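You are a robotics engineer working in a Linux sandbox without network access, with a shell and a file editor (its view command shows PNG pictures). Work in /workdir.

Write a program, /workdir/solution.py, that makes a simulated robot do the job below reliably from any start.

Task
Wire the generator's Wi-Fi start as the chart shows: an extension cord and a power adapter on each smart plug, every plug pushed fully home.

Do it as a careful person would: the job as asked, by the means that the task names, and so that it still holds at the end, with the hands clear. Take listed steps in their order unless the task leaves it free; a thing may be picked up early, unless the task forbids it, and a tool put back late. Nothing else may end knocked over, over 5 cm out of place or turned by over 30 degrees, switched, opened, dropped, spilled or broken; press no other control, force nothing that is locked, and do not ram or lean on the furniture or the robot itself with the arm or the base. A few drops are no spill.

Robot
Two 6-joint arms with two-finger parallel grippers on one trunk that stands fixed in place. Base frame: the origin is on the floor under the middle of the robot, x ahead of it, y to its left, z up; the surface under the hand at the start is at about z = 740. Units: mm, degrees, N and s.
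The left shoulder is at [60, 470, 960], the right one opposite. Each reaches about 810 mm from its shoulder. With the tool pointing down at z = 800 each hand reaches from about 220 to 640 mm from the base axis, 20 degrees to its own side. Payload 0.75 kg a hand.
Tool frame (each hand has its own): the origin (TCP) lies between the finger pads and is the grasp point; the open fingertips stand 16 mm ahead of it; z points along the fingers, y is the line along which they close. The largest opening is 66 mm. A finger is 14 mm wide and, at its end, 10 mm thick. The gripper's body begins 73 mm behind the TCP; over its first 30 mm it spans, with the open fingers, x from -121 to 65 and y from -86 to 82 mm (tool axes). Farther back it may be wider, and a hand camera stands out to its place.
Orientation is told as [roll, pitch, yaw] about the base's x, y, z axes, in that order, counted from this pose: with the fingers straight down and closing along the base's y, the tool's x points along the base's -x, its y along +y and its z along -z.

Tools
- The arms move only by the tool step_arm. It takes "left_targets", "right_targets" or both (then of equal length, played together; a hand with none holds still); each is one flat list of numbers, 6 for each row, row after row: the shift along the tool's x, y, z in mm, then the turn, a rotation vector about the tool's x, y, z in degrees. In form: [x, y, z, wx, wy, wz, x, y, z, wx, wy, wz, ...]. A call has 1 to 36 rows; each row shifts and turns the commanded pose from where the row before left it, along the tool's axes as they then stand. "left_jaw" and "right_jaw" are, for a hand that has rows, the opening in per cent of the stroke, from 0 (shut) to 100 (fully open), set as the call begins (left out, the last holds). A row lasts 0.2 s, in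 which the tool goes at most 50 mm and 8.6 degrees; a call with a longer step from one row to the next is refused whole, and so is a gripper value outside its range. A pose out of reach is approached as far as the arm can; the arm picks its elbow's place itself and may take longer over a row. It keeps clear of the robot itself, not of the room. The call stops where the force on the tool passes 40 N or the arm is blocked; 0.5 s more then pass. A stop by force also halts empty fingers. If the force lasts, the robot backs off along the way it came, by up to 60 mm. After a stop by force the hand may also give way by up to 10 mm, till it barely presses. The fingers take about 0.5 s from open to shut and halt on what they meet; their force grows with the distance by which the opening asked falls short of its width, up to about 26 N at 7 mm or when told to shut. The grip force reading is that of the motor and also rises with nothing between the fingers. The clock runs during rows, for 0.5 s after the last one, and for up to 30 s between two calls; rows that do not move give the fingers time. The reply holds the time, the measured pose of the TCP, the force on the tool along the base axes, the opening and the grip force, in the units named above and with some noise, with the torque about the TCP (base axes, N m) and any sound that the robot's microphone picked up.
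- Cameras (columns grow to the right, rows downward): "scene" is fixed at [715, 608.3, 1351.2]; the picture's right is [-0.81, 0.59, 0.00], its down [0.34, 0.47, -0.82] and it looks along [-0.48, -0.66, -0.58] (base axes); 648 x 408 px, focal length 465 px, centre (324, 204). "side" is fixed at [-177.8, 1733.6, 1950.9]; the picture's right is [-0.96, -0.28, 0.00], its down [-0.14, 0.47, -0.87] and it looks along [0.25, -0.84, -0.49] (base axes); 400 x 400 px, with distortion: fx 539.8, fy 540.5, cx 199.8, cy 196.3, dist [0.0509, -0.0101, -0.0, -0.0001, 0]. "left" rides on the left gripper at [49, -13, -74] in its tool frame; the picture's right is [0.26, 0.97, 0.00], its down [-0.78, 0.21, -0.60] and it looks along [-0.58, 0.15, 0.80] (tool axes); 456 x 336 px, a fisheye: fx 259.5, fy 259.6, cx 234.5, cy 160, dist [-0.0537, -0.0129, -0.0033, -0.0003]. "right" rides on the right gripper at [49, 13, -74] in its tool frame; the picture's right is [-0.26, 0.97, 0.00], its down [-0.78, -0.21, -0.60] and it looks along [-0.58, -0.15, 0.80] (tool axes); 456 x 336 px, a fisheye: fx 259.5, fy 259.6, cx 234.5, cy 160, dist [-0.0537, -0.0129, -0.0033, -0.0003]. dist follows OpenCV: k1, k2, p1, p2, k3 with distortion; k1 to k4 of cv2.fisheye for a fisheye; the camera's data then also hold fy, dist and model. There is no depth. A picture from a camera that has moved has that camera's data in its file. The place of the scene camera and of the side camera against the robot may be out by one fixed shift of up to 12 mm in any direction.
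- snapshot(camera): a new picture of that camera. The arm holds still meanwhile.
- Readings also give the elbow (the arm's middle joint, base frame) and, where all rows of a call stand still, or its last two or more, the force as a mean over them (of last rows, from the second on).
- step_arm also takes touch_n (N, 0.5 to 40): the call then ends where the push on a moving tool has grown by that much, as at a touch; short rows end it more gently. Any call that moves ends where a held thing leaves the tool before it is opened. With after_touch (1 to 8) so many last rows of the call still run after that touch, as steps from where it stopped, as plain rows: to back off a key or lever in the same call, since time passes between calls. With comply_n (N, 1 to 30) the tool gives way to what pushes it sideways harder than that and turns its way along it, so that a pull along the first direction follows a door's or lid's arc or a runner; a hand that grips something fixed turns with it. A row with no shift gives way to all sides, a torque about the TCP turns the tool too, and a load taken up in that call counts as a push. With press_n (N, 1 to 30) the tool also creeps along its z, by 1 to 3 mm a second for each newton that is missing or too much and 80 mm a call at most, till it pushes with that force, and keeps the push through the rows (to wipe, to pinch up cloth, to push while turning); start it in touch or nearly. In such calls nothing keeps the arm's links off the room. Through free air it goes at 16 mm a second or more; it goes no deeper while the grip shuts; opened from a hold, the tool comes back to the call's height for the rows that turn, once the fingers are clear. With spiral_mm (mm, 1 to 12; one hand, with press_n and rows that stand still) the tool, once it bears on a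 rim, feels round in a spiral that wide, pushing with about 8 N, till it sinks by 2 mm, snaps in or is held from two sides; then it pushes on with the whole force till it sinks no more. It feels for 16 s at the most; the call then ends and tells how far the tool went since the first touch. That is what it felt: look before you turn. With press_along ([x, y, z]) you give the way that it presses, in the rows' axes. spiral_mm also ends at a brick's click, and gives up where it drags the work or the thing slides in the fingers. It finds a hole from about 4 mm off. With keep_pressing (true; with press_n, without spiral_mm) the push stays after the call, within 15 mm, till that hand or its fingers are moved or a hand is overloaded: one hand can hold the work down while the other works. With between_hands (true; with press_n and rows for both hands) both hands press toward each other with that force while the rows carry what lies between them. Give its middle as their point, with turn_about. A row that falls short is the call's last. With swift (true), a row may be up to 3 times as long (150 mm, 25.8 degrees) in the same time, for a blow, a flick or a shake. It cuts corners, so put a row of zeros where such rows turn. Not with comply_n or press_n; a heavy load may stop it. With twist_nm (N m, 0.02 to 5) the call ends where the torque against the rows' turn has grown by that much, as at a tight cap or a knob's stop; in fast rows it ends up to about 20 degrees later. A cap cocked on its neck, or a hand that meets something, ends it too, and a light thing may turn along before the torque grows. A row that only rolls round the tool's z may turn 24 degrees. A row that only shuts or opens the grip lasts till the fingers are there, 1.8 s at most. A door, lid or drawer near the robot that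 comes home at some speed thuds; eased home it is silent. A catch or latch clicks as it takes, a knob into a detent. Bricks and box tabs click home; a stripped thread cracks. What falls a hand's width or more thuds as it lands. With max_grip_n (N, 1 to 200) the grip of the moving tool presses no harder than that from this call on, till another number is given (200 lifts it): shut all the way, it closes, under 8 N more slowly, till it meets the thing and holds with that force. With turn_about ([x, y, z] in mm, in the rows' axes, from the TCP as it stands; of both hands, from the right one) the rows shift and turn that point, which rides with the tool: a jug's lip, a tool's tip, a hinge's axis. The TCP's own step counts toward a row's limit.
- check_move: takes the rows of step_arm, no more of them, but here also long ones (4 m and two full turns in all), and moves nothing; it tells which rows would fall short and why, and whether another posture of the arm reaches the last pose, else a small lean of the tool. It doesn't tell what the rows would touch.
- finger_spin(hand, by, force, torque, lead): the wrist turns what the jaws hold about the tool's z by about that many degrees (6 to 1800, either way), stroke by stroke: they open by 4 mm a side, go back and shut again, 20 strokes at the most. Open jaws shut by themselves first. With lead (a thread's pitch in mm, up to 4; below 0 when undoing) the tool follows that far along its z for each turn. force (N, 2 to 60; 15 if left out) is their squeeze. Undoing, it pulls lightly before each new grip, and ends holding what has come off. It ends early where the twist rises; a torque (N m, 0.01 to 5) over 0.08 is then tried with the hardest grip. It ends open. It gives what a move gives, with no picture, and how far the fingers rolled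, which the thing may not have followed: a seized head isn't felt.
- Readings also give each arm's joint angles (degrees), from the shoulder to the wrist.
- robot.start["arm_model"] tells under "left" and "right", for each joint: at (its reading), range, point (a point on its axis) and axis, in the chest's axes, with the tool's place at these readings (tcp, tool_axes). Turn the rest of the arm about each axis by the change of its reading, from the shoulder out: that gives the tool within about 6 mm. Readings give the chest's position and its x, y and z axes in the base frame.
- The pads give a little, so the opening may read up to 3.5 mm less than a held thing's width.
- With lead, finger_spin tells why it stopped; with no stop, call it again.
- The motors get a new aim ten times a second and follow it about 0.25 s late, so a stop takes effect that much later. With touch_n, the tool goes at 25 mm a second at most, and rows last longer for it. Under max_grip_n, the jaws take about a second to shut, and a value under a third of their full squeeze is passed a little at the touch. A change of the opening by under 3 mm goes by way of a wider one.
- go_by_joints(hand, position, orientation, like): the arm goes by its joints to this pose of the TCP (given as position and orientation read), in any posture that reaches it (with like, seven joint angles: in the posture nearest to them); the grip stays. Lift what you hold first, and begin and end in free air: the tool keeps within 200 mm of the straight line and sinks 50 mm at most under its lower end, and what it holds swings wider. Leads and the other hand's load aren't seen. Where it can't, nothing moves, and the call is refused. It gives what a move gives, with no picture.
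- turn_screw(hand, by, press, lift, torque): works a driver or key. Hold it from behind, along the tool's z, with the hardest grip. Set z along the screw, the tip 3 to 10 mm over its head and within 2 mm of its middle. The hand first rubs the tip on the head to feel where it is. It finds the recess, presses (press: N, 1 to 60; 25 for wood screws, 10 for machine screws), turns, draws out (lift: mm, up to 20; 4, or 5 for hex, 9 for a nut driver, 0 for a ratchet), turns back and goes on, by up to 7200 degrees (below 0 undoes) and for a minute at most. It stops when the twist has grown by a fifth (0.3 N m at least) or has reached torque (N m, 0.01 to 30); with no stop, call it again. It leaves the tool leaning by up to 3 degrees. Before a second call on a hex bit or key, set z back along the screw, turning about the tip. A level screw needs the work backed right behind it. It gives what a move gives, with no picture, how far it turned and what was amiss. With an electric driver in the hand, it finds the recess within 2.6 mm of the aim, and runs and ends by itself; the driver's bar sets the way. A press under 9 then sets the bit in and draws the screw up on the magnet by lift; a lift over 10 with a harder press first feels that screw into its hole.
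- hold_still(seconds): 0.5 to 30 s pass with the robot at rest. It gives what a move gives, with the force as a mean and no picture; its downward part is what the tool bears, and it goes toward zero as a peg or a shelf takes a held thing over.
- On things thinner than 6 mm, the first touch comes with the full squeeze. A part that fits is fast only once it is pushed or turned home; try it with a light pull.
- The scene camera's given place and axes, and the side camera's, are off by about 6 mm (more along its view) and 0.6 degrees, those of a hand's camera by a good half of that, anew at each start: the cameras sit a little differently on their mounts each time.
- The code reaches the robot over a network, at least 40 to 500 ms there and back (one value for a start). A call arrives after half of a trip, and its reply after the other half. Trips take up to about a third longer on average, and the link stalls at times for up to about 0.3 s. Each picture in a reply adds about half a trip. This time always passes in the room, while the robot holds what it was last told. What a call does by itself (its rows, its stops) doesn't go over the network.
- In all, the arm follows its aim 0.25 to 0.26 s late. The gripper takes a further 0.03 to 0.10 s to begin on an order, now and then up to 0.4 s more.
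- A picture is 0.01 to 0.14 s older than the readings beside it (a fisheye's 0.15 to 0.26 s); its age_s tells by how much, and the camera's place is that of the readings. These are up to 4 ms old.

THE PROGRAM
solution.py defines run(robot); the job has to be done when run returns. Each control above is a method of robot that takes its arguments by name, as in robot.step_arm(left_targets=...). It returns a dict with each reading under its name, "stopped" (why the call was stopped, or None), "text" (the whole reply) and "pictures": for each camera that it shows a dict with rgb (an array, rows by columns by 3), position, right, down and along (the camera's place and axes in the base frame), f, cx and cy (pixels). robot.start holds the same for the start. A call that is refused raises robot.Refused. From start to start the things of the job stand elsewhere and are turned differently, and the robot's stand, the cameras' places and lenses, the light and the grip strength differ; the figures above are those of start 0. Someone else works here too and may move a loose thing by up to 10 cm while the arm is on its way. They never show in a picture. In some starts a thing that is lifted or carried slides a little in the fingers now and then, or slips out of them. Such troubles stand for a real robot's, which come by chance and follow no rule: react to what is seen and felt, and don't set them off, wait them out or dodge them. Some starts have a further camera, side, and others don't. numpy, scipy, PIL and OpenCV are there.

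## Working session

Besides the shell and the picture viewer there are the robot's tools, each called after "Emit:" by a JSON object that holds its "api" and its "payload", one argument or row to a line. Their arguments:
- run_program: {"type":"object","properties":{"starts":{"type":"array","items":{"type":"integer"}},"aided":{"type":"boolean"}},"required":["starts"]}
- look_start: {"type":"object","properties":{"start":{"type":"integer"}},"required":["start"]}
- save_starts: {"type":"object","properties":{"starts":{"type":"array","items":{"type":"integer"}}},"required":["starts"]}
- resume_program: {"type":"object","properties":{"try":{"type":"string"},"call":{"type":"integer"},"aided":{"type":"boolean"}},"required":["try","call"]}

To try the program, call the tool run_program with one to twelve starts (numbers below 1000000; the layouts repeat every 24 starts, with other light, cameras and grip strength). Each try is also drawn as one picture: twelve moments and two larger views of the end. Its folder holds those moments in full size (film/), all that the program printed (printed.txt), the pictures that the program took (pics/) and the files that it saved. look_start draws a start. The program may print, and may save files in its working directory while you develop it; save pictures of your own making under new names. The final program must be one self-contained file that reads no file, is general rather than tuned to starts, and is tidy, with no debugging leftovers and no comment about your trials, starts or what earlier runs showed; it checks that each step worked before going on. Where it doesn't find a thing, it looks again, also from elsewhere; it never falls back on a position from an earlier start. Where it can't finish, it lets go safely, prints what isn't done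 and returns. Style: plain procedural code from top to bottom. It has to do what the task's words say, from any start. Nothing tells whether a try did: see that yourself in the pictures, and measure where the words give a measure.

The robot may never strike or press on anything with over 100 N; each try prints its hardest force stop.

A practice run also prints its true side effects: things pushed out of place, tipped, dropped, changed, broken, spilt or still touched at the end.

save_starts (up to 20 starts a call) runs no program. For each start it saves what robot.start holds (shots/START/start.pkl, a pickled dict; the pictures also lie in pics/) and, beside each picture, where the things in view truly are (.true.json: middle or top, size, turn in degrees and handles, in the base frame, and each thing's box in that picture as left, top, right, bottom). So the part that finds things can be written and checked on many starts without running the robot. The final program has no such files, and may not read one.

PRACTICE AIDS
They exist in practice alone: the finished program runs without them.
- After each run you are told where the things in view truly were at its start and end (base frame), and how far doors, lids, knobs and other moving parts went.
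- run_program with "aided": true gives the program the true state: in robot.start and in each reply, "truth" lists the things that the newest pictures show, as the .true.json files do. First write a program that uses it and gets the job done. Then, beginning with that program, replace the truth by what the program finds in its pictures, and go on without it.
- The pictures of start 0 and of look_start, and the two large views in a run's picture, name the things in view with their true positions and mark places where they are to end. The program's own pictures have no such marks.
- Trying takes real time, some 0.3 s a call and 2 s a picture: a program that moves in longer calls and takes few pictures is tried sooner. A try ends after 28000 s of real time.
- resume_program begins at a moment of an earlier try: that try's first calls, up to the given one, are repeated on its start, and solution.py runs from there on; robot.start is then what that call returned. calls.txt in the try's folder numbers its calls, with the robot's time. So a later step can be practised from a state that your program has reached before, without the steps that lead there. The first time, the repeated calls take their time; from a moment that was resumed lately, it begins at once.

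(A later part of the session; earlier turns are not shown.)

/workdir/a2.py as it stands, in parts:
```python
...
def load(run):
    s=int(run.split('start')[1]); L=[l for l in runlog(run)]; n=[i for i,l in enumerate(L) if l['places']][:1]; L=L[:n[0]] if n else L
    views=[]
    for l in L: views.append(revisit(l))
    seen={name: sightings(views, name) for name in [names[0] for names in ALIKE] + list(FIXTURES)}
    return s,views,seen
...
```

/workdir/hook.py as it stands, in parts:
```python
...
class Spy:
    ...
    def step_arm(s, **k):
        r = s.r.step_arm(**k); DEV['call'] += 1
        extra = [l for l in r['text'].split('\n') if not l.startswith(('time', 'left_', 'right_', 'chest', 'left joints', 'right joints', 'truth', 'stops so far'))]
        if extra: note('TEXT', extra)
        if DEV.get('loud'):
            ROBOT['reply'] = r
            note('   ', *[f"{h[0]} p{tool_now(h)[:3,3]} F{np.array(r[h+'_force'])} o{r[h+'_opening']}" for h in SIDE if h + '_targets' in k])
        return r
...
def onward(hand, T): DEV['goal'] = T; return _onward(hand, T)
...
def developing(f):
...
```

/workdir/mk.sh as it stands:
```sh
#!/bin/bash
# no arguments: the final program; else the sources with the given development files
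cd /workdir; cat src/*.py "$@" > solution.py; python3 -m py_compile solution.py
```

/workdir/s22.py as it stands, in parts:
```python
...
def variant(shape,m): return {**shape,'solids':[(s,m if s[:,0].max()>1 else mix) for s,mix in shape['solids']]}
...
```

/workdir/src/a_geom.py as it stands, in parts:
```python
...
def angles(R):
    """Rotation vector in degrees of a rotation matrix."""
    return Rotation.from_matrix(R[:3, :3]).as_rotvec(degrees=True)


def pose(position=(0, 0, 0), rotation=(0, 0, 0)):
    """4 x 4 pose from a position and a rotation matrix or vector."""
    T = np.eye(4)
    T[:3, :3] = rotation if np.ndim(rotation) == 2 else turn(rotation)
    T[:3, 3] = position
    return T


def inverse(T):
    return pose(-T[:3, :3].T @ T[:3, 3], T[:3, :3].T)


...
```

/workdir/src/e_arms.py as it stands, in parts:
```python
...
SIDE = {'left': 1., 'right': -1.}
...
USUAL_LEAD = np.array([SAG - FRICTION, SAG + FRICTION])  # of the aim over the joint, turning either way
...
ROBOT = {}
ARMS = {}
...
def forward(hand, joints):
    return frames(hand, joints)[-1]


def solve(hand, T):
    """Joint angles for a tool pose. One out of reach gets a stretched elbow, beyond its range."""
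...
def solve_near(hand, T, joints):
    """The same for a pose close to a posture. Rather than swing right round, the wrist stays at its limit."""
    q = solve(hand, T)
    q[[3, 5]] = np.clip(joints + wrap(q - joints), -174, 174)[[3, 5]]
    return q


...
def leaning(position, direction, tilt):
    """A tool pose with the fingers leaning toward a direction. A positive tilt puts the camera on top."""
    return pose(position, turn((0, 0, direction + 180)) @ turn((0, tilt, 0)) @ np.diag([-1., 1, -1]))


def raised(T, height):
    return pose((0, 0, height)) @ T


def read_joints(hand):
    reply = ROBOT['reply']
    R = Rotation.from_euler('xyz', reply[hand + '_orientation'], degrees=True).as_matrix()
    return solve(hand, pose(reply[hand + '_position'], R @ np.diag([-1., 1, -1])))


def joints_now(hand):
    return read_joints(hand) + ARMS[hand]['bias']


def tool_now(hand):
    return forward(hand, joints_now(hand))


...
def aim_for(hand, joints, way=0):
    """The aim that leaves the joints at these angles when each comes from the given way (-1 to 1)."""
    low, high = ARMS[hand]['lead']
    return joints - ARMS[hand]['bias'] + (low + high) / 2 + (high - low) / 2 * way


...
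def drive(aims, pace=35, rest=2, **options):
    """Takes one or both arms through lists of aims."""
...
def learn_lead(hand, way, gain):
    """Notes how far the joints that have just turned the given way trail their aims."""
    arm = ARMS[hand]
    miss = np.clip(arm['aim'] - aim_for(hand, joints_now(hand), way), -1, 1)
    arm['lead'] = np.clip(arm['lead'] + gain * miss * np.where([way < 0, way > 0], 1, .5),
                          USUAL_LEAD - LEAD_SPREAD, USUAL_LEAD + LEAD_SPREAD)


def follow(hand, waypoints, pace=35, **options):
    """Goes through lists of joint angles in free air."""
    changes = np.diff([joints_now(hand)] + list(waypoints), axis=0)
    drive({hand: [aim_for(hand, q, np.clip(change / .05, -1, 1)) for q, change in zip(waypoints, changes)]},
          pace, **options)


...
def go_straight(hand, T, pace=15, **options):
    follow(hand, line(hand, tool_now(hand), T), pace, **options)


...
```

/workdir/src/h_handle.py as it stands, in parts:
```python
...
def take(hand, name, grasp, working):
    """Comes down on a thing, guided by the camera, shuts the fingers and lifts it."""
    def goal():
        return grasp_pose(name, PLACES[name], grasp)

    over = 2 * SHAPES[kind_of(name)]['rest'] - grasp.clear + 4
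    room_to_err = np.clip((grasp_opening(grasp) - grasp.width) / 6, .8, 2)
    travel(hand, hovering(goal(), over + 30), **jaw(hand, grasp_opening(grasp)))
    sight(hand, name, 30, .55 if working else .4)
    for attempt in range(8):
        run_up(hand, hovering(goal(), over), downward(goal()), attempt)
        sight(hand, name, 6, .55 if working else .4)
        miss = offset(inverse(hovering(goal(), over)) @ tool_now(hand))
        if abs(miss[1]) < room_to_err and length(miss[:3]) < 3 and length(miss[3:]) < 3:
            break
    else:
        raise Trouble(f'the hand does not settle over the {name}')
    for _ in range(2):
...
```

```bash
cd /workdir && head -4 runs/032_start38/printed.txt; cat > t3.py <<'E'
def run(robot):
    ROBOT.update(robot=robot, reply=robot.start)
    for hand in SIDE: ARMS[hand] = {'aim': read_joints(hand), 'bias': np.zeros(6), 'holds': None, 'grasp': None, 'lead': USUAL_LEAD}
    np.set_printoptions(precision=2, floatmode='fixed', sign=' ')
    h = 'right'; T = leaning((517, -63, 850), 90, 35); d = np.array((0, 1., 0))
    follow('left', [solve('left', leaning((330, 330, 930), -90, 35))])
    follow(h, [solve(h, raised(T, 60)), solve(h, T)])
    q = solve(h, T); rate = solve(h, pose(d) @ T) - q; way = np.where(rate < 0, -1., 1.)
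    back = way * np.maximum(5 * abs(rate), (.3, .3, .3, .8, .5, .8)); print(q, rate)
    OUT = {}
    def raw(label, rows, n=10, **k):
        R = []
        for i in range(n):
            ROBOT['reply'] = robot.step_arm(right_targets=[float(v) for v in np.ravel(rows)], **k)
            R.append(np.r_[read_joints(h), tool_now(h)[:3, 3] - T[:3, 3], ROBOT['reply']['right_joint angles']])
        OUT[label] = np.array(R)
    Z = np.zeros(6); e = np.eye(6)
    raw('z10', [-10 * e[2], Z, 4 * e[2], 3 * e[2], 2 * e[2], e[2], Z, Z], 12)
    raw('z10 odd', [-10.16 * e[2], Z, 4.04 * e[2], 3.04 * e[2], 2.04 * e[2], 1.04 * e[2], Z, Z], 12)
    raw('z4', [-4 * e[2], Z, 2 * e[2], e[2], .5 * e[2], .5 * e[2], Z, Z], 12)
    raw('z20', [-20 * e[2], Z, 8 * e[2], 6 * e[2], 4 * e[2], 2 * e[2], Z, Z], 12)
    raw('r', [-2 * e[3], Z, e[3], .5 * e[3], .5 * e[3], Z, Z], 12)
    raw('r odd', [-2.16 * e[3], Z, 1.04 * e[3], .54 * e[3], .54 * e[3], .04 * e[3], Z, Z], 12)
    raw('creep', [.2 * e[2], Z], 30)
    pickle.dump(OUT, open('exp.pkl', 'wb'))
run = developing(run)
E
./mk.sh hook.py t3.py
```

```text
[ 32.60  47.41 -26.91  36.25  54.81 105.08] [ 0.09  0.12 -0.23 -0.06  0.04  0.16]
current mean [ 0.15  0.20 -0.39 -0.11 -0.02  0.07 -1.85 -0.30 -2.53] sd [ 0.06  0.15  0.29  0.17  0.25  0.20  0.75  0.38  1.69]
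   q5 [ 0.20 -0.08  0.23 -0.26 -0.19  0.30  0.22  0.05 -0.44 -0.26] z [ 0.60 -0.80 -2.90 -0.70 -3.50 -5.00 -3.60 -3.40 -1.80 -4.20]
rest6 mean [ 0.12  0.14 -0.58 -0.11  0.02  0.20 -2.80 -0.61 -4.33] sd [ 0.06  0.06  0.31  0.14  0.28  0.17  0.43  0.66  1.83]
```

Emit:
{"api": "run_program", "payload": {
  "starts": [38]
}}

```text
start 38: the program ran to its end; ended at 193 s after 104 calls; force stops 0; side effects: none; picture: runs/033_start38/film.png
truly, at the start (base frame, mm): short orange extension cord middle [474.0, 167.0, 745.0]; short orange cord socket middle [379.0, 47.0, 750.0], turned 153.0 degrees; short orange cord plug middle [429.0, 13.0, 750.0], turned 153.0 degrees; short green extension cord middle [393.0, 331.0, 745.0]; short green cord socket middle [339.0, 188.0, 750.0], turned 171.0 degrees; short green cord plug middle [397.0, 171.0, 750.0], turned 170.0 degrees; adapter lead middle [464.0, -297.0, 743.0]; power adapter middle [475.0, -122.0, 755.0], turned -14.0 degrees; barrel plug middle [538.0, -136.0, 746.0], turned -14.0 degrees; adapter lead middle [295.0, -436.0, 741.0]; power adapter middle [350.0, -269.0, 755.0], turned -29.0 degrees; barrel plug middle [407.0, -298.0, 746.0], turned -29.0 degrees; green taped smart plug middle [512.0, 59.0, 755.0], turned 178.0 degrees; red taped smart plug middle [608.0, 18.0, 755.0], turned -177.0 degrees
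truly, at the end (base frame, mm): short orange extension cord middle [474.0, 167.0, 745.0]; short orange cord socket middle [379.0, 47.0, 750.0], turned 153.0 degrees; short orange cord plug middle [429.0, 13.0, 750.0], turned 153.0 degrees; short green extension cord middle [393.0, 331.0, 745.0]; short green cord socket middle [339.0, 188.0, 750.0], turned 171.0 degrees; short green cord plug middle [397.0, 171.0, 750.0], turned 170.0 degrees; adapter lead middle [464.0, -297.0, 743.0]; power adapter middle [475.0, -122.0, 755.0], turned -14.0 degrees; barrel plug middle [538.0, -136.0, 746.0], turned -14.0 degrees; adapter lead middle [295.0, -436.0, 741.0]; power adapter middle [350.0, -269.0, 755.0], turned -29.0 degrees; barrel plug middle [407.0, -298.0, 746.0], turned -29.0 degrees; green taped smart plug middle [512.0, 59.0, 755.0], turned 178.0 degrees; red taped smart plug middle [608.0, 18.0, 755.0], turned -177.0 degrees; wiring chart middle [772.0, 4.0, 873.0], turned -93.0 degrees
[ 32.60  47.41 -26.91  36.25  54.81 105.08] [ 0.09  0.12 -0.23 -0.06  0.04  0.16]
```

```bash
cd /workdir && python3 -c "
import pickle,numpy as np
np.set_printoptions(precision=2,suppress=True,linewidth=200,floatmode='fixed',sign=' ')
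O=pickle.load(open('runs/033_start38/exp.pkl','rb'))
for k,R in O.items():
    print(k)
    for j,n in ((0,'q1'),(1,'q2'),(2,'q3'),(4,'q5'),(6,'x'),(7,'y'),(8,'z')): print('  ',n,R[:,j]-(R[0,j] if j<6 else 0))
"
```

```text
z10
   q1 [ 0.00 -0.01  0.03 -0.02  0.04  0.01 -0.02  0.00  0.06  0.06 -0.04  0.03]
   q2 [ 0.00 -0.00  0.07  0.11  0.11  0.12  0.19  0.17  0.15  0.21  0.20  0.20]
   q3 [ 0.00  0.14  0.26  0.18  0.17  0.19  0.07 -0.09 -0.06  0.02  0.02 -0.06]
   q5 [ 0.00 -0.22 -0.17 -0.11 -0.17 -0.20 -0.12  0.11 -0.02  0.02  0.04 -0.10]
   x [-2.60 -2.40 -3.40 -3.00 -3.30 -3.00 -2.80 -3.00 -3.00 -3.60 -2.90 -2.60]
   y [-3.20 -3.40 -3.50 -3.80 -3.00 -3.50 -3.30 -3.00 -2.60 -2.90 -3.70 -2.80]
   z [-4.40 -5.10 -6.50 -6.50 -6.30 -6.60 -6.50 -5.60 -5.50 -6.70 -6.50 -6.00]
z10 odd
   q1 [ 0.00  0.02 -0.02  0.04 -0.06 -0.03 -0.10 -0.05  0.00 -0.03 -0.10 -0.10]
   q2 [ 0.00  0.04  0.03  0.03  0.11  0.03  0.04  0.03  0.05 -0.01  0.07  0.05]
   q3 [ 0.00  0.31  0.19  0.16  0.04  0.27  0.26  0.30  0.35  0.41  0.25  0.43]
   q5 [ 0.00 -0.13  0.05 -0.05  0.02  0.09 -0.02 -0.02  0.01 -0.02  0.08  0.02]
   x [-2.40 -3.50 -3.30 -3.20 -2.40 -3.70 -2.80 -3.30 -4.00 -3.80 -3.10 -3.60]
   y [-3.00 -3.40 -3.60 -3.10 -3.50 -3.80 -4.30 -4.00 -3.90 -4.20 -4.60 -4.80]
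   z [-5.70 -7.80 -7.10 -6.90 -6.90 -7.50 -7.50 -7.60 -8.30 -8.00 -8.00 -8.60]
z4
   q1 [ 0.00  0.00  0.03  0.03  0.06  0.05 -0.00 -0.00  0.00  0.01  0.01  0.04]
   q2 [ 0.00 -0.03 -0.01  0.01  0.01  0.05  0.01  0.01  0.03  0.04  0.03  0.03]
   q3 [ 0.00  0.01 -0.11 -0.17 -0.07 -0.17 -0.12 -0.12 -0.18 -0.20 -0.21 -0.25]
   q5 [ 0.00 -0.06 -0.04  0.04 -0.04  0.01 -0.07 -0.07 -0.04 -0.04 -0.03 -0.01]
   x [-3.20 -3.10 -2.80 -2.90 -3.20 -3.00 -2.50 -2.50 -2.40 -2.40 -2.40 -2.50]
   y [-4.40 -4.10 -3.80 -3.70 -3.60 -3.50 -4.00 -4.00 -3.90 -3.80 -3.80 -3.50]
   z [-8.20 -7.80 -7.40 -7.30 -7.70 -7.60 -7.50 -7.50 -7.40 -7.40 -7.30 -7.10]
z20
   q1 [ 0.00  0.09  0.03  0.03  0.07  0.06  0.07  0.00  0.01 -0.03  0.02  0.00]
   q2 [ 0.00 -0.11 -0.15 -0.10 -0.05 -0.12 -0.10 -0.01 -0.09 -0.19 -0.22 -0.19]
   q3 [ 0.00 -0.12 -0.16 -0.11 -0.37 -0.09 -0.10 -0.38 -0.19 -0.36  0.01 -0.21]
   q5 [ 0.00 -0.07 -0.08  0.02  0.05 -0.08 -0.06  0.06  0.14  0.19 -0.04  0.08]
   x [-3.70 -3.40 -2.70 -3.30 -2.70 -3.30 -3.30 -2.30 -3.20 -2.30 -3.30 -2.70]
   y [-5.20 -4.10 -4.60 -4.90 -4.00 -4.40 -4.60 -4.50 -5.00 -4.60 -4.90 -4.80]
   z [-5.60 -3.80 -3.30 -4.20 -3.20 -3.90 -4.20 -3.50 -3.80 -1.70 -3.40 -2.60]
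r
   q1 [ 0.00 -0.04 -0.03  0.00 -0.09 -0.09 -0.06 -0.10 -0.05  0.04 -0.07 -0.12]
   q2 [ 0.00  0.01  0.01  0.08  0.12  0.18  0.19  0.21  0.19  0.23  0.26  0.30]
   q3 [ 0.00  0.05 -0.15  0.04 -0.42 -0.41  0.10  0.24  0.26 -0.38 -0.51 -0.43]
   q5 [ 0.00 -0.01 -0.09 -0.17  0.34  0.25 -0.39 -0.13 -0.30  0.13  0.22  0.19]
   x [-4.30 -4.20 -3.20 -4.00 -3.30 -3.10 -3.30 -4.50 -4.30 -3.70 -3.10 -2.80]
   y [-2.10 -2.50 -1.90 -2.10 -2.30 -2.30 -2.60 -3.60 -3.00 -1.60 -1.40 -2.50]
   z [-3.40 -3.70 -2.60 -4.30 -2.50 -3.10 -5.70 -6.90 -6.60 -3.90 -3.00 -4.10]
r odd
   q1 [ 0.00  0.00 -0.06 -0.03 -0.01  0.03  0.00 -0.04 -0.14 -0.05 -0.02 -0.02]
   q2 [ 0.00  0.06  0.04  0.04  0.15  0.04  0.06  0.11  0.12  0.11  0.13  0.14]
   q3 [ 0.00 -0.14  0.28 -0.16 -0.23  0.33 -0.04 -0.29  0.26 -0.33  0.21 -0.57]
   q5 [ 0.00  0.13 -0.12 -0.09  0.14 -0.14  0.03  0.27 -0.08  0.30 -0.14  0.41]
   x [-4.00 -4.10 -4.70 -3.10 -3.80 -5.30 -4.10 -3.80 -4.30 -3.70 -4.50 -3.30]
   y [-2.30 -1.80 -2.50 -1.50 -1.80 -2.40 -2.20 -1.70 -3.30 -1.70 -2.90 -1.20]
   z [-5.50 -5.20 -6.90 -4.50 -5.60 -7.50 -5.90 -4.70 -7.70 -4.50 -7.90 -3.70]
creep
   q1 [ 0.00  0.01  0.01  0.00  0.01  0.00 -0.01 -0.02 -0.02 -0.02 -0.02 -0.05 -0.05 -0.04 -0.04 -0.03 -0.02 -0.02 -0.03 -0.02 -0.04 -0.04 -0.03  0.01  0.01  0.01 -0.03 -0.02 -0.00  0.00]
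   q2 [ 0.00 -0.05 -0.01 -0.03  0.00  0.02  0.06  0.09  0.10  0.11  0.17  0.17  0.20  0.23  0.24  0.28  0.30  0.31  0.34  0.24  0.32  0.33  0.30  0.37  0.39  0.42  0.44  0.46  0.48  0.49]
   q3 [ 0.00  0.09 -0.01  0.01 -0.05 -0.09 -0.16 -0.19 -0.19 -0.18 -0.27 -0.23 -0.29 -0.35 -0.37 -0.43 -0.45 -0.44 -0.48 -0.26 -0.38 -0.38 -0.30 -0.34 -0.33 -0.39 -0.36 -0.38 -0.40 -0.35]
   q5 [ 0.00 -0.14 -0.09 -0.08 -0.06 -0.05 -0.01 -0.00 -0.01 -0.03 -0.01 -0.05 -0.03 -0.00 -0.00  0.01  0.02 -0.01  0.00 -0.19 -0.05 -0.06 -0.16 -0.21 -0.23 -0.21 -0.23 -0.23 -0.34 -0.38]
   x [-3.10 -3.00 -2.80 -2.80 -2.70 -2.60 -2.40 -2.30 -2.30 -2.30 -2.10 -2.00 -1.90 -1.80 -1.80 -1.70 -1.70 -1.70 -1.60 -1.70 -1.70 -1.70 -1.70 -1.80 -1.80 -1.70 -1.50 -1.50 -1.20 -1.30]
   y [-1.20 -1.20 -1.10 -1.20 -1.10 -1.10 -1.10 -1.10 -1.10 -1.10 -1.00 -1.00 -0.90 -0.80 -0.70 -0.60 -0.50 -0.50 -0.50 -0.70 -0.70 -0.70 -0.70 -0.30 -0.30 -0.20 -0.60 -0.50 -0.30 -0.30]
   z [-3.60 -3.60 -3.50 -3.40 -3.40 -3.40 -3.40 -3.50 -3.60 -3.80 -3.90 -3.90 -3.90 -3.90 -3.90 -4.00 -4.00 -4.20 -4.30 -4.40 -4.60 -4.70 -4.80 -5.30 -5.50 -5.50 -5.80 -5.90 -6.00 -6.30]
```

```bash
cd /workdir && cat > t3.py <<'E'
def new_run_up(hand, T, direction, attempt, SH=(.15, .35, .4, .5, .35, .5), BK=(.3, .8, .5, .8, .5, .8), gains=(.7, 1)):
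    q = solve_near(hand, T, joints_now(hand))
    rate = solve_near(hand, pose(direction) @ T, q) - q
    way = np.where(rate < 0, -1., 1.)
    short = way * np.maximum(2.5 * abs(rate), SH)
    back = way * np.maximum(6 * abs(rate), BK)
    drive({hand: [aim_for(hand, q - short - back, -way)] * 2 + [aim_for(hand, q - short - back * t, way) for t in (1, .6, .25, 0)]}, pace=12)
    learn_lead(hand, way, max(.9 / (1 + .6 * attempt), .3))
    for gain in gains:
        left = way * np.clip(way * (q - joints_now(hand)), 0, 1.5)
        drive({hand: [ARMS[hand]['aim'] + left * gain * t for t in (.6, 1)]}, pace=12)
def run(robot):
    ROBOT.update(robot=robot, reply=robot.start)
    for hand in SIDE: ARMS[hand] = {'aim': read_joints(hand), 'bias': np.zeros(6), 'holds': None, 'grasp': None, 'lead': USUAL_LEAD}
    np.set_printoptions(precision=2, floatmode='fixed', sign=' ')
    h = 'right'; rng = np.random.default_rng(0); OUT = {}
    follow('left', [solve('left', leaning((330, 330, 930), -90, 35))])
    down = lambda p: pose(p, (0, 0, 0)) @ pose(rotation=forward(h, np.array([30, 36, 11, -91, 35, 123.]))[:3, :3])
    for name, T, d in (('far', leaning((517, -63, 850), 90, 35), (0, 1., 0)), ('near', leaning((400, -60, 850), 90, 35), (0, 1., 0)),
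                       ('take', leaning((520, -40, 840), 90, 35), (0, .0, -1.)), ('relay', down((590, -250, 890)), (0, 0, -1.))):
        d = np.array(d)
        for label, f in (('old', _run_up), ('new2', new_run_up), ('new3', lambda *a: new_run_up(*a, gains=(.6, .8, 1)))):
            ARMS[h]['lead'] = USUAL_LEAD
            follow(h, [solve(h, raised(T, 40)), solve(h, raised(T, 10))])
            R = []
            for i in range(7):
                G = pose(rng.normal(0, .7, 3)) @ T
                f(h, G, d, i); a = tool_now(h)
                drive({h: onward(h, pose(d * 4) @ a)}, pace=1.5)
                R.append(np.r_[a[:3, 3] - G[:3, 3], angles(a @ inverse(G)), tool_now(h)[:3, 3] - a[:3, 3] - 4 * d])
                go_straight(h, pose(-4 * d) @ tool_now(h), pace=4)
            OUT[name, label] = np.array(R)
    pickle.dump(OUT, open('exp.pkl', 'wb'))
run = developing(run)
E
./mk.sh hook.py t3.py
```

```text
(no output)
```

Emit:
{"api": "run_program", "payload": {
  "starts": [38,34]
}}

```text
start 38: the program ran to its end; ended at 764 s after 405 calls; force stops 0; side effects: none; picture: runs/034_start38/film.png
truly, at the start (base frame, mm): short orange extension cord middle [474.0, 167.0, 745.0]; short orange cord socket middle [379.0, 47.0, 750.0], turned 153.0 degrees; short orange cord plug middle [429.0, 13.0, 750.0], turned 153.0 degrees; short green extension cord middle [393.0, 331.0, 745.0]; short green cord socket middle [339.0, 188.0, 750.0], turned 171.0 degrees; short green cord plug middle [397.0, 171.0, 750.0], turned 170.0 degrees; adapter lead middle [464.0, -297.0, 743.0]; power adapter middle [475.0, -122.0, 755.0], turned -14.0 degrees; barrel plug middle [538.0, -136.0, 746.0], turned -14.0 degrees; adapter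 lead middle [295.0, -436.0, 741.0]; power adapter middle [350.0, -269.0, 755.0], turned -29.0 degrees; barrel plug middle [407.0, -298.0, 746.0], turned -29.0 degrees; green taped smart plug middle [512.0, 59.0, 755.0], turned 178.0 degrees; red taped smart plug middle [608.0, 18.0, 755.0], turned -177.0 degrees
truly, at the end (base frame, mm): short orange extension cord middle [474.0, 167.0, 745.0]; short orange cord socket middle [379.0, 47.0, 750.0], turned 153.0 degrees; short orange cord plug middle [429.0, 13.0, 750.0], turned 153.0 degrees; short green extension cord middle [393.0, 331.0, 745.0]; short green cord socket middle [339.0, 188.0, 750.0], turned 171.0 degrees; short green cord plug middle [397.0, 171.0, 750.0], turned 170.0 degrees; adapter lead middle [464.0, -297.0, 743.0]; power adapter middle [475.0, -122.0, 755.0], turned -14.0 degrees; barrel plug middle [538.0, -136.0, 746.0], turned -14.0 degrees; adapter lead middle [295.0, -436.0, 741.0]; power adapter middle [350.0, -269.0, 755.0], turned -29.0 degrees; barrel plug middle [407.0, -298.0, 746.0], turned -29.0 degrees; red taped smart plug middle [608.0, 18.0, 755.0], turned -177.0 degrees; wiring chart middle [772.0, 4.0, 873.0], turned -93.0 degrees; green taped smart plug middle [512.0, 59.0, 755.0], turned 178.0 degrees

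start 34: the program ran to its end; ended at 765 s after 405 calls; force stops 0; side effects: none; picture: runs/034_start34/film.png
truly, at the start (base frame, mm): short orange extension cord middle [434.0, 332.0, 746.0]; short orange cord socket middle [456.0, 178.0, 750.0], turned -161.0 degrees; short orange cord plug middle [517.0, 196.0, 750.0], turned -161.0 degrees; short green extension cord middle [399.0, 365.0, 768.0]; short green cord socket middle [316.0, 238.0, 754.0], turned 63.0 degrees; short green cord plug middle [374.0, 211.0, 756.0], turned 80.0 degrees; adapter lead middle [502.0, -319.0, 743.0]; power adapter middle [488.0, -165.0, 755.0], turned 19.0 degrees; barrel plug middle [548.0, -141.0, 746.0], turned 19.0 degrees; adapter lead middle [396.0, -408.0, 743.0]; power adapter middle [338.0, -242.0, 755.0], turned 9.0 degrees; barrel plug middle [401.0, -230.0, 746.0], turned 9.0 degrees; green taped smart plug middle [437.0, -22.0, 755.0], turned 176.0 degrees; red taped smart plug middle [541.0, -1.0, 755.0], turned -174.0 degrees
truly, at the end (base frame, mm): short orange extension cord middle [434.0, 332.0, 746.0]; short orange cord socket middle [456.0, 178.0, 750.0], turned -161.0 degrees; short orange cord plug middle [517.0, 196.0, 750.0], turned -161.0 degrees; short green extension cord middle [399.0, 365.0, 768.0]; short green cord socket middle [316.0, 238.0, 754.0], turned 63.0 degrees; short green cord plug middle [374.0, 211.0, 756.0], turned 80.0 degrees; adapter lead middle [502.0, -319.0, 743.0]; power adapter middle [488.0, -165.0, 755.0], turned 19.0 degrees; barrel plug middle [548.0, -141.0, 746.0], turned 19.0 degrees; adapter lead middle [396.0, -408.0, 743.0]; power adapter middle [338.0, -242.0, 755.0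], turned 9.0 degrees; barrel plug middle [401.0, -230.0, 746.0], turned 9.0 degrees; red taped smart plug middle [541.0, -1.0, 755.0], turned -174.0 degrees; green taped smart plug middle [437.0, -22.0, 755.0], turned 176.0 degrees; wiring chart middle [731.0, 24.0, 873.0], turned -102.0 degrees
```

```bash
cd /workdir && cat > s34.py <<'E'
import pickle,numpy as np,glob,sys
np.set_printoptions(precision=1,suppress=True,linewidth=200,floatmode='fixed',sign=' ')
for f in sorted(glob.glob('runs/%s_start*/exp.pkl'%sys.argv[1])):
    print(f)
    for k,R in pickle.load(open(f,'rb')).items():
        print('%-6s %-5s'%k,'miss',np.linalg.norm(R[:,:3],axis=1),'ang %.2f'%np.linalg.norm(R[1:,3:6],axis=1).mean(),'onward mean',R[:,6:].mean(0),'sd',R[:,6:].std(0))
E
python3 s34.py 034
```

```text
runs/034_start34/exp.pkl
far    old   miss [ 1.0  0.7  0.9  0.6  0.5  1.0  1.6] ang 0.23 onward mean [-0.1  0.2 -0.3] sd [ 0.4  0.3  0.6]
far    new2  miss [ 0.6  0.8  0.8  1.1  0.4  0.7  0.9] ang 0.16 onward mean [-0.7 -0.2 -0.9] sd [ 0.3  0.4  0.5]
far    new3  miss [ 0.5  0.8  0.7  1.2  0.4  0.7  1.1] ang 0.22 onward mean [-0.4 -0.4 -0.6] sd [ 0.4  0.4  0.5]
near   old   miss [ 1.2  0.9  0.9  0.7  0.5  0.7  0.8] ang 0.26 onward mean [ 0.2 -0.0  0.0] sd [ 0.3  0.4  0.2]
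near   new2  miss [ 1.1  0.3  1.3  0.4  0.9  0.9  0.9] ang 0.27 onward mean [ 0.1 -0.3  0.0] sd [ 0.6  0.3  0.5]
near   new3  miss [ 2.3  0.9  1.0  0.1  1.5  1.0  2.1] ang 0.32 onward mean [-0.6 -1.0 -0.5] sd [ 0.5  0.6  0.8]
take   old   miss [ 8.3  7.6  1.9  1.7  1.9  1.1  2.4] ang 0.37 onward mean [-0.0  0.7  3.2] sd [ 0.5  0.4  1.1]
take   new2  miss [ 13.8   0.7   2.4   0.9   0.5   1.9   0.4] ang 0.25 onward mean [-0.5  0.2  1.4] sd [ 0.3  0.6  1.4]
take   new3  miss [ 7.7  1.3  0.6  2.1  1.2  1.8  1.3] ang 0.32 onward mean [-0.1  0.2  1.6] sd [ 0.4  0.4  1.1]
relay  old   miss [ 8.1  1.2  0.5  0.5  1.7  0.9  0.6] ang 0.23 onward mean [-0.1  0.1  0.2] sd [ 0.2  0.1  0.4]
relay  new2  miss [ 6.2  1.6  0.9  1.0  0.9  0.9  1.9] ang 0.22 onward mean [-0.1  0.1  0.9] sd [ 0.3  0.4  0.4]
relay  new3  miss [ 8.0  2.1  0.4  0.5  1.8  1.1  1.3] ang 0.24 onward mean [-0.2  0.1  0.9] sd [ 0.3  0.4  0.9]
runs/034_start38/exp.pkl
far    old   miss [ 0.4  0.2  3.2  4.0  4.3  2.0  2.3] ang 0.26 onward mean [ 0.3  0.4  2.3] sd [ 1.1  0.5  2.7]
far    new2  miss [ 0.7  1.4  1.7  2.6  0.5  1.0  0.4] ang 0.24 onward mean [-0.2 -0.6 -0.6] sd [ 1.1  0.4  0.9]
far    new3  miss [ 1.4  0.2  1.1  1.1  0.8  1.5  2.1] ang 0.29 onward mean [ 0.3 -0.8  0.4] sd [ 0.7  0.7  1.0]
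near   old   miss [ 2.2  1.7  0.4  0.6  1.2  1.0  2.1] ang 0.23 onward mean [ 0.1  0.2  0.9] sd [ 0.8  0.4  0.9]
near   new2  miss [ 3.1  1.1  0.9  0.7  0.3  1.2  0.3] ang 0.27 onward mean [-0.0 -0.5 -0.3] sd [ 0.4  0.5  0.6]
near   new3  miss [ 3.6  1.3  1.0  1.8  2.1  0.9  0.8] ang 0.29 onward mean [-0.6 -0.9 -0.2] sd [ 1.0  0.5  0.6]
take   old   miss [ 6.5  7.5  2.3  1.5  6.6  0.9  0.7] ang 0.41 onward mean [-0.2  0.6  3.2] sd [ 0.3  0.3  1.0]
take   new2  miss [ 11.2   4.7   1.7   1.4   0.8   2.6   0.8] ang 0.24 onward mean [-0.1  0.1  2.6] sd [ 0.3  0.2  1.0]
take   new3  miss [ 8.0  2.9  1.4  2.9  1.8  2.5  2.0] ang 0.36 onward mean [ 0.3  0.4  2.9] sd [ 0.2  0.4  1.3]
relay  old   miss [ 8.6  2.4  2.3  1.8  2.1  2.0  2.1] ang 0.34 onward mean [ 0.0  0.5  1.5] sd [ 0.5  0.4  0.8]
relay  new2  miss [ 8.5  1.5  1.2  1.4  1.3  0.7  0.7] ang 0.33 onward mean [-0.2 -0.1 -0.1] sd [ 0.3  0.2  0.7]
relay  new3  miss [ 8.9  1.9  2.0  1.5  1.0  1.7  1.3] ang 0.29 onward mean [-0.0  0.1  1.3] sd [ 0.4  0.5  0.9]
```

```bash
cd /workdir && python3 - <<'E'
s=open('t3.py').read()
i=s.index('def run(robot)')
s='''def variant(mm, BK, SH=0, ts=(1, .75, .5, .33, .2, .08, 0)):
  def f(hand, T, direction, attempt):
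    q = solve_near(hand, T, joints_now(hand))
    rate = solve_near(hand, pose(direction) @ T, q) - q
    way = np.where(rate < 0, -1., 1.)
    short = way * np.array(SH)
    back = way * np.maximum(mm * abs(rate), BK)
    drive({hand: [aim_for(hand, q - short - back, -way)] * 2 + [aim_for(hand, q - short - back * t, way) for t in ts]}, pace=12)
    learn_lead(hand, way, max(.9 / (1 + .6 * attempt), .3))
    if np.any(SH):
        left = way * np.clip(way * (q - joints_now(hand)), 0, 1.5)
        drive({hand: [ARMS[hand]['aim'] + left * t for t in (.6, 1)]}, pace=12)
  return f
'''+s[i:]
s=s.replace("(('old', _run_up), ('new2', new_run_up), ('new3', lambda *a: new_run_up(*a, gains=(.6, .8, 1))))",
"(('old', _run_up), ('A', variant(10, (.6, .6, .6, 1.6, 1, 1.6))), ('B', variant(8, (.3, 1.2, .6, .8, .5, .8))), ('C', variant(8, (.3, 1.2, .6, .8, .5, .8), (.08, .15, .15, .3, .15, .3))))").replace('range(7)','range(8)')
open('t3.py','w').write(s)
E
./mk.sh hook.py t3.py
```

```text
(no output)
```

Emit:
{"api": "run_program", "payload": {
  "starts": [38,40,59]
}}

```text
start 38: the program ran to its end; ended at 948 s after 433 calls; force stops 0; side effects: none; picture: runs/035_start38/film.png
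truly, at the start (base frame, mm): short orange extension cord middle [474.0, 167.0, 745.0]; short orange cord socket middle [379.0, 47.0, 750.0], turned 153.0 degrees; short orange cord plug middle [429.0, 13.0, 750.0], turned 153.0 degrees; short green extension cord middle [393.0, 331.0, 745.0]; short green cord socket middle [339.0, 188.0, 750.0], turned 171.0 degrees; short green cord plug middle [397.0, 171.0, 750.0], turned 170.0 degrees; adapter lead middle [464.0, -297.0, 743.0]; power adapter middle [475.0, -122.0, 755.0], turned -14.0 degrees; barrel plug middle [538.0, -136.0, 746.0], turned -14.0 degrees; adapter lead middle [295.0, -436.0, 741.0]; power adapter middle [350.0, -269.0, 755.0], turned -29.0 degrees; barrel plug middle [407.0, -298.0, 746.0], turned -29.0 degrees; green taped smart plug middle [512.0, 59.0, 755.0], turned 178.0 degrees; red taped smart plug middle [608.0, 18.0, 755.0], turned -177.0 degrees
truly, at the end (base frame, mm): short orange extension cord middle [474.0, 167.0, 745.0]; short orange cord socket middle [379.0, 47.0, 750.0], turned 153.0 degrees; short orange cord plug middle [429.0, 13.0, 750.0], turned 153.0 degrees; short green extension cord middle [393.0, 331.0, 745.0]; short green cord socket middle [339.0, 188.0, 750.0], turned 171.0 degrees; short green cord plug middle [397.0, 171.0, 750.0], turned 170.0 degrees; adapter lead middle [464.0, -297.0, 743.0]; power adapter middle [475.0, -122.0, 755.0], turned -14.0 degrees; barrel plug middle [538.0, -136.0, 746.0], turned -14.0 degrees; adapter lead middle [295.0, -436.0, 741.0]; power adapter middle [350.0, -269.0, 755.0], turned -29.0 degrees; barrel plug middle [407.0, -298.0, 746.0], turned -29.0 degrees; red taped smart plug middle [608.0, 18.0, 755.0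], turned -177.0 degrees; wiring chart middle [772.0, 4.0, 873.0], turned -93.0 degrees; green taped smart plug middle [512.0, 59.0, 755.0], turned 178.0 degrees

start 40: the program ran to its end; ended at 1070 s after 433 calls; force stops 0; side effects: none; picture: runs/035_start40/film.png
truly, at the start (base frame, mm): short orange extension cord middle [389.0, 165.0, 745.0]; short orange cord socket middle [310.0, 37.0, 750.0], turned 163.0 degrees; short orange cord plug middle [362.0, 5.0, 750.0], turned 160.0 degrees; short green extension cord middle [342.0, 300.0, 746.0]; short green cord socket middle [314.0, 146.0, 750.0], turned -177.0 degrees; short green cord plug middle [413.0, 151.0, 757.0], turned -166.0 degrees; adapter lead middle [491.0, -386.0, 743.0]; power adapter middle [448.0, -231.0, 755.0], turned 23.0 degrees; barrel plug middle [506.0, -204.0, 746.0], turned 23.0 degrees; adapter lead middle [379.0, -254.0, 743.0]; power adapter middle [335.0, -85.0, 755.0], turned 4.0 degrees; barrel plug middle [399.0, -78.0, 746.0], turned 4.0 degrees; green taped smart plug middle [460.0, -50.0, 755.0], turned -159.0 degrees; red taped smart plug middle [586.0, 1.0, 755.0], turned -156.0 degrees
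truly, at the end (base frame, mm): short orange extension cord middle [389.0, 165.0, 745.0]; short orange cord socket middle [310.0, 37.0, 750.0], turned 163.0 degrees; short orange cord plug middle [362.0, 5.0, 750.0], turned 160.0 degrees; short green extension cord middle [342.0, 300.0, 746.0]; short green cord socket middle [314.0, 146.0, 750.0], turned -177.0 degrees; short green cord plug middle [413.0, 151.0, 757.0], turned -166.0 degrees; adapter lead middle [491.0, -386.0, 743.0]; power adapter middle [448.0, -231.0, 755.0], turned 23.0 degrees; barrel plug middle [506.0, -204.0, 746.0], turned 23.0 degrees; adapter lead middle [379.0, -254.0, 743.0]; power adapter middle [335.0, -85.0, 755.0], turned 4.0 degrees; barrel plug middle [399.0, -78.0, 746.0], turned 4.0 degrees; green taped smart plug middle [460.0, -50.0, 755.0], turned -159.0 degrees; red taped smart plug middle [586.0, 1.0, 755.0], turned -156.0 degrees; wiring chart middle [784.0, 32.0, 873.0], turned -100.0 degrees

start 59: the program ran to its end; ended at 971 s after 433 calls; force stops 0; side effects: none; picture: runs/035_start59/film.png
truly, at the start (base frame, mm): short orange extension cord middle [422.0, 247.0, 747.0]; short orange cord socket middle [479.0, 106.0, 751.0], turned -147.0 degrees; short orange cord plug middle [530.0, 129.0, 750.0], turned -147.0 degrees; short green extension cord middle [391.0, 127.0, 745.0]; short green cord socket middle [302.0, 5.0, 750.0], turned 158.0 degrees; short green cord plug middle [354.0, -32.0, 750.0], turned 155.0 degrees; adapter lead middle [510.0, -468.0, 743.0]; power adapter middle [462.0, -300.0, 755.0], turned 5.0 degrees; barrel plug middle [526.0, -291.0, 746.0], turned 5.0 degrees; adapter lead middle [400.0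, -328.0, 743.0]; power adapter middle [392.0, -195.0, 755.0], turned 37.0 degrees; barrel plug middle [441.0, -154.0, 746.0], turned 37.0 degrees; green taped smart plug middle [456.0, -81.0, 755.0], turned 178.0 degrees; red taped smart plug middle [540.0, -66.0, 755.0], turned -175.0 degrees
truly, at the end (base frame, mm): short orange extension cord middle [422.0, 247.0, 747.0]; short orange cord socket middle [479.0, 106.0, 751.0], turned -147.0 degrees; short orange cord plug middle [530.0, 129.0, 750.0], turned -147.0 degrees; short green extension cord middle [391.0, 127.0, 745.0]; short green cord socket middle [302.0, 5.0, 750.0], turned 158.0 degrees; short green cord plug middle [354.0, -32.0, 750.0], turned 155.0 degrees; adapter lead middle [510.0, -468.0, 743.0]; power adapter middle [462.0, -300.0, 755.0], turned 5.0 degrees; barrel plug middle [526.0, -291.0, 746.0], turned 5.0 degrees; adapter lead middle [400.0, -328.0, 743.0]; power adapter middle [392.0, -195.0, 755.0], turned 37.0 degrees; barrel plug middle [441.0, -154.0, 746.0], turned 37.0 degrees; wiring chart middle [741.0, -105.0, 873.0], turned -86.0 degrees; red taped smart plug middle [540.0, -66.0, 755.0], turned -175.0 degrees; green taped smart plug middle [456.0, -81.0, 755.0], turned 178.0 degrees
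```

```bash
cd /workdir && python3 s34.py 035
```

```text
runs/035_start38/exp.pkl
far    old   miss [ 0.6  4.1  1.7  0.8  6.0  2.2  1.1  2.2] ang 0.31 onward mean [ 0.4  0.2  2.6] sd [ 0.7  0.6  2.2]
far    A     miss [ 2.4  0.4  0.6  1.2  0.8  1.5  0.7  0.4] ang 0.18 onward mean [ 0.0 -0.5 -0.1] sd [ 0.7  0.5  0.6]
far    B     miss [ 2.9  1.2  1.6  0.7  1.5  0.8  1.7  0.3] ang 0.26 onward mean [ 0.1 -0.1 -0.5] sd [ 0.5  0.5  0.4]
far    C     miss [ 3.7  1.7  1.0  2.0  1.6  2.4  2.0  1.4] ang 0.29 onward mean [-0.2 -0.9 -0.3] sd [ 0.8  0.7  0.5]
near   old   miss [ 4.9  0.9  0.9  1.1  1.1  1.8  0.9  0.9] ang 0.26 onward mean [ 0.3  0.4  0.9] sd [ 0.6  0.3  0.8]
near   A     miss [ 4.7  1.8  1.3  1.3  0.4  0.5  0.6  1.1] ang 0.14 onward mean [ 0.1 -0.1 -0.2] sd [ 0.6  0.7  0.5]
near   B     miss [ 5.6  0.5  1.3  1.2  0.9  0.9  0.7  0.5] ang 0.15 onward mean [-0.2  0.2 -0.5] sd [ 0.4  0.4  0.4]
near   C     miss [ 5.7  1.8  0.8  1.0  1.7  1.0  0.6  1.0] ang 0.23 onward mean [-0.2 -0.6 -0.2] sd [ 0.8  0.7  0.5]
take   old   miss [ 11.1   6.3   7.5   1.0   3.2   1.2   2.1   2.0] ang 0.39 onward mean [-0.1  0.5  2.9] sd [ 0.4  0.2  1.3]
take   A     miss [ 9.5  6.6  1.0  1.5  1.1  2.4  0.5  3.5] ang 0.37 onward mean [-0.1  0.6  2.2] sd [ 0.3  0.3  1.0]
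take   B     miss [ 9.9  1.8  1.4  1.4  1.6  1.7  0.8  3.4] ang 0.24 onward mean [-0.7 -0.0 -0.9] sd [ 0.4  0.5  1.2]
take   C     miss [ 8.3  4.6  4.7  4.0  1.8  1.0  0.9  1.4] ang 0.60 onward mean [ 0.0  0.5  1.8] sd [ 0.4  0.8  1.0]
relay  old   miss [ 10.3   4.1   4.0   2.3   1.9   2.8   2.5   2.7] ang 0.32 onward mean [ 0.3  0.8  2.5] sd [ 0.4  0.3  1.9]
relay  A     miss [ 12.2   1.6   1.2   1.0   1.4   1.0   2.3   1.7] ang 0.29 onward mean [ 0.0  0.2 -0.0] sd [ 0.3  0.3  0.9]
relay  B     miss [ 12.0   2.6   1.5   2.5   2.5   2.4   2.2   1.7] ang 0.34 onward mean [-0.2  0.2 -0.0] sd [ 0.2  0.2  0.5]
relay  C     miss [ 12.1   4.1   1.1   2.5   2.5   3.8   2.2   2.3] ang 0.47 onward mean [ 0.0  0.0  0.5] sd [ 0.3  0.3  1.2]
runs/035_start40/exp.pkl
far    old   miss [ 0.5  3.9  2.9  1.4  1.3  1.0  2.2  1.9] ang 0.25 onward mean [-0.3  0.3  0.6] sd [ 0.6  0.7  1.5]
far    A     miss [ 1.9  2.2  0.5  0.9  0.8  1.7  0.5  1.7] ang 0.31 onward mean [-0.3  0.4 -0.0] sd [ 0.6  0.4  0.7]
far    B     miss [ 2.4  1.6  0.7  0.8  0.7  1.0  0.4  1.4] ang 0.32 onward mean [-0.2  0.2 -0.6] sd [ 0.5  0.4  0.4]
far    C     miss [ 3.2  1.1  0.8  0.4  0.5  1.0  1.2  1.1] ang 0.21 onward mean [-0.0 -0.3 -0.8] sd [ 0.6  0.6  0.5]
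near   old   miss [ 2.5  0.8  0.9  0.7  0.7  1.1  1.1  1.0] ang 0.25 onward mean [ 0.2 -0.1  0.2] sd [ 0.4  0.5  0.4]
near   A     miss [ 2.7  1.0  0.6  0.7  0.6  0.9  1.1  0.5] ang 0.24 onward mean [-0.4 -0.1 -0.5] sd [ 0.7  0.5  0.5]
near   B     miss [ 2.8  0.5  2.0  0.8  1.0  0.4  0.2  1.7] ang 0.23 onward mean [-0.0 -0.3 -0.6] sd [ 0.4  0.4  0.6]
near   C     miss [ 2.7  1.4  0.9  1.7  1.2  0.4  2.4  1.0] ang 0.26 onward mean [-0.3 -0.8 -0.1] sd [ 0.8  0.4  0.4]
take   old   miss [ 9.6  2.9  1.7  3.1  1.6  3.0  3.2  1.4] ang 0.20 onward mean [-0.1  0.6  3.2] sd [ 0.4  0.4  0.6]
take   A     miss [ 8.0  1.3  2.3  1.3  2.2  1.1  2.1  0.6] ang 0.36 onward mean [-0.6  0.5  0.3] sd [ 0.6  0.6  1.2]
take   B     miss [ 9.4  1.0  0.6  0.6  4.3  1.6  2.1  2.0] ang 0.28 onward mean [-0.3  0.3  0.8] sd [ 0.3  0.3  0.6]
take   C     miss [ 8.6  0.3  3.4  1.2  2.0  0.9  0.7  4.7] ang 0.25 onward mean [-0.1  0.2  1.4] sd [ 0.4  0.2  1.2]
relay  old   miss [ 8.7  3.9  1.3  1.3  1.8  2.5  2.0  2.7] ang 0.34 onward mean [-0.1  0.5  0.8] sd [ 0.3  0.4  0.8]
relay  A     miss [ 10.5   3.1   3.2   2.1   2.3   1.7   2.6   2.0] ang 0.41 onward mean [-0.2  0.8  0.1] sd [ 0.4  0.4  0.9]
relay  B     miss [ 10.1   2.2   2.6   1.8   0.7   1.4   1.8   1.3] ang 0.30 onward mean [-0.1  0.4  0.1] sd [ 0.2  0.3  0.7]
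relay  C     miss [ 9.4  1.7  2.4  1.0  2.3  3.1  1.4  2.6] ang 0.32 onward mean [-0.0  0.2  0.8] sd [ 0.3  0.2  0.7]
runs/035_start59/exp.pkl
far    old   miss [ 2.2  1.0  0.9  4.8  2.5  1.0  0.9  1.4] ang 0.36 onward mean [-0.1  0.5  1.5] sd [ 0.6  0.5  1.6]
far    A     miss [ 3.2  0.7  1.2  0.8  1.1  1.5  0.2  0.7] ang 0.26 onward mean [ 0.6  0.2  0.2] sd [ 0.4  0.4  0.7]
far    B     miss [ 4.0  0.6  0.7  1.3  0.9  0.5  1.0  1.0] ang 0.23 onward mean [-0.1  0.1 -0.4] sd [ 0.6  0.5  0.8]
far    C     miss [ 3.2  0.8  1.0  0.9  1.5  1.5  0.7  1.0] ang 0.28 onward mean [-0.3 -0.7 -0.7] sd [ 0.8  0.5  0.6]
near   old   miss [ 3.7  1.6  0.9  1.8  0.6  1.3  1.9  1.4] ang 0.26 onward mean [ 0.1 -0.1  1.0] sd [ 0.5  0.7  0.9]
near   A     miss [ 4.5  1.2  1.2  0.6  0.9  0.4  0.5  1.2] ang 0.22 onward mean [-0.7  0.3 -0.3] sd [ 0.4  0.5  0.6]
near   B     miss [ 6.2  0.6  0.7  0.8  0.8  0.8  1.2  0.4] ang 0.21 onward mean [-0.5 -0.1 -0.5] sd [ 0.3  0.5  0.5]
near   C     miss [ 7.3  0.4  1.0  0.7  0.9  1.1  2.1  0.7] ang 0.25 onward mean [-0.2 -0.4 -0.3] sd [ 0.7  0.3  0.7]
take   old   miss [  8.3  11.5   4.2   2.1   1.9   6.3   1.1   1.6] ang 0.44 onward mean [-0.3  0.5  2.3] sd [ 0.6  0.4  1.4]
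take   A     miss [ 12.0   3.6   2.1   0.8   4.9   0.5   2.1   1.2] ang 0.32 onward mean [-0.0  0.6  2.3] sd [ 0.3  0.4  0.9]
take   B     miss [ 9.5  3.1  1.7  1.8  1.3  3.4  2.2  0.9] ang 0.21 onward mean [-0.5  0.2  1.1] sd [ 0.4  0.3  0.5]
take   C     miss [ 14.3   5.2   1.2   1.2   2.7   1.2   2.4   1.2] ang 0.34 onward mean [-0.5  0.3  0.3] sd [ 1.4  0.6  1.5]
relay  old   miss [ 11.5   4.0   4.1   2.3   3.7   2.3   2.8   2.4] ang 0.41 onward mean [-0.0  0.7  2.0] sd [ 0.3  0.9  0.7]
relay  A     miss [ 11.9   2.0   3.9   2.1   2.6   2.2   1.5   1.9] ang 0.50 onward mean [ 0.0  0.3 -0.4] sd [ 0.3  0.6  0.8]
relay  B     miss [ 13.0   2.8   3.0   3.2   5.3   3.2   4.3   5.0] ang 0.89 onward mean [-0.0  0.3  0.0] sd [ 0.3  0.2  0.8]
relay  C     miss [ 15.5   3.0   4.2   4.7   6.3   6.4   5.8   5.0] ang 1.00 onward mean [-0.0  0.1  0.5] sd [ 0.5  0.2  0.9]
```

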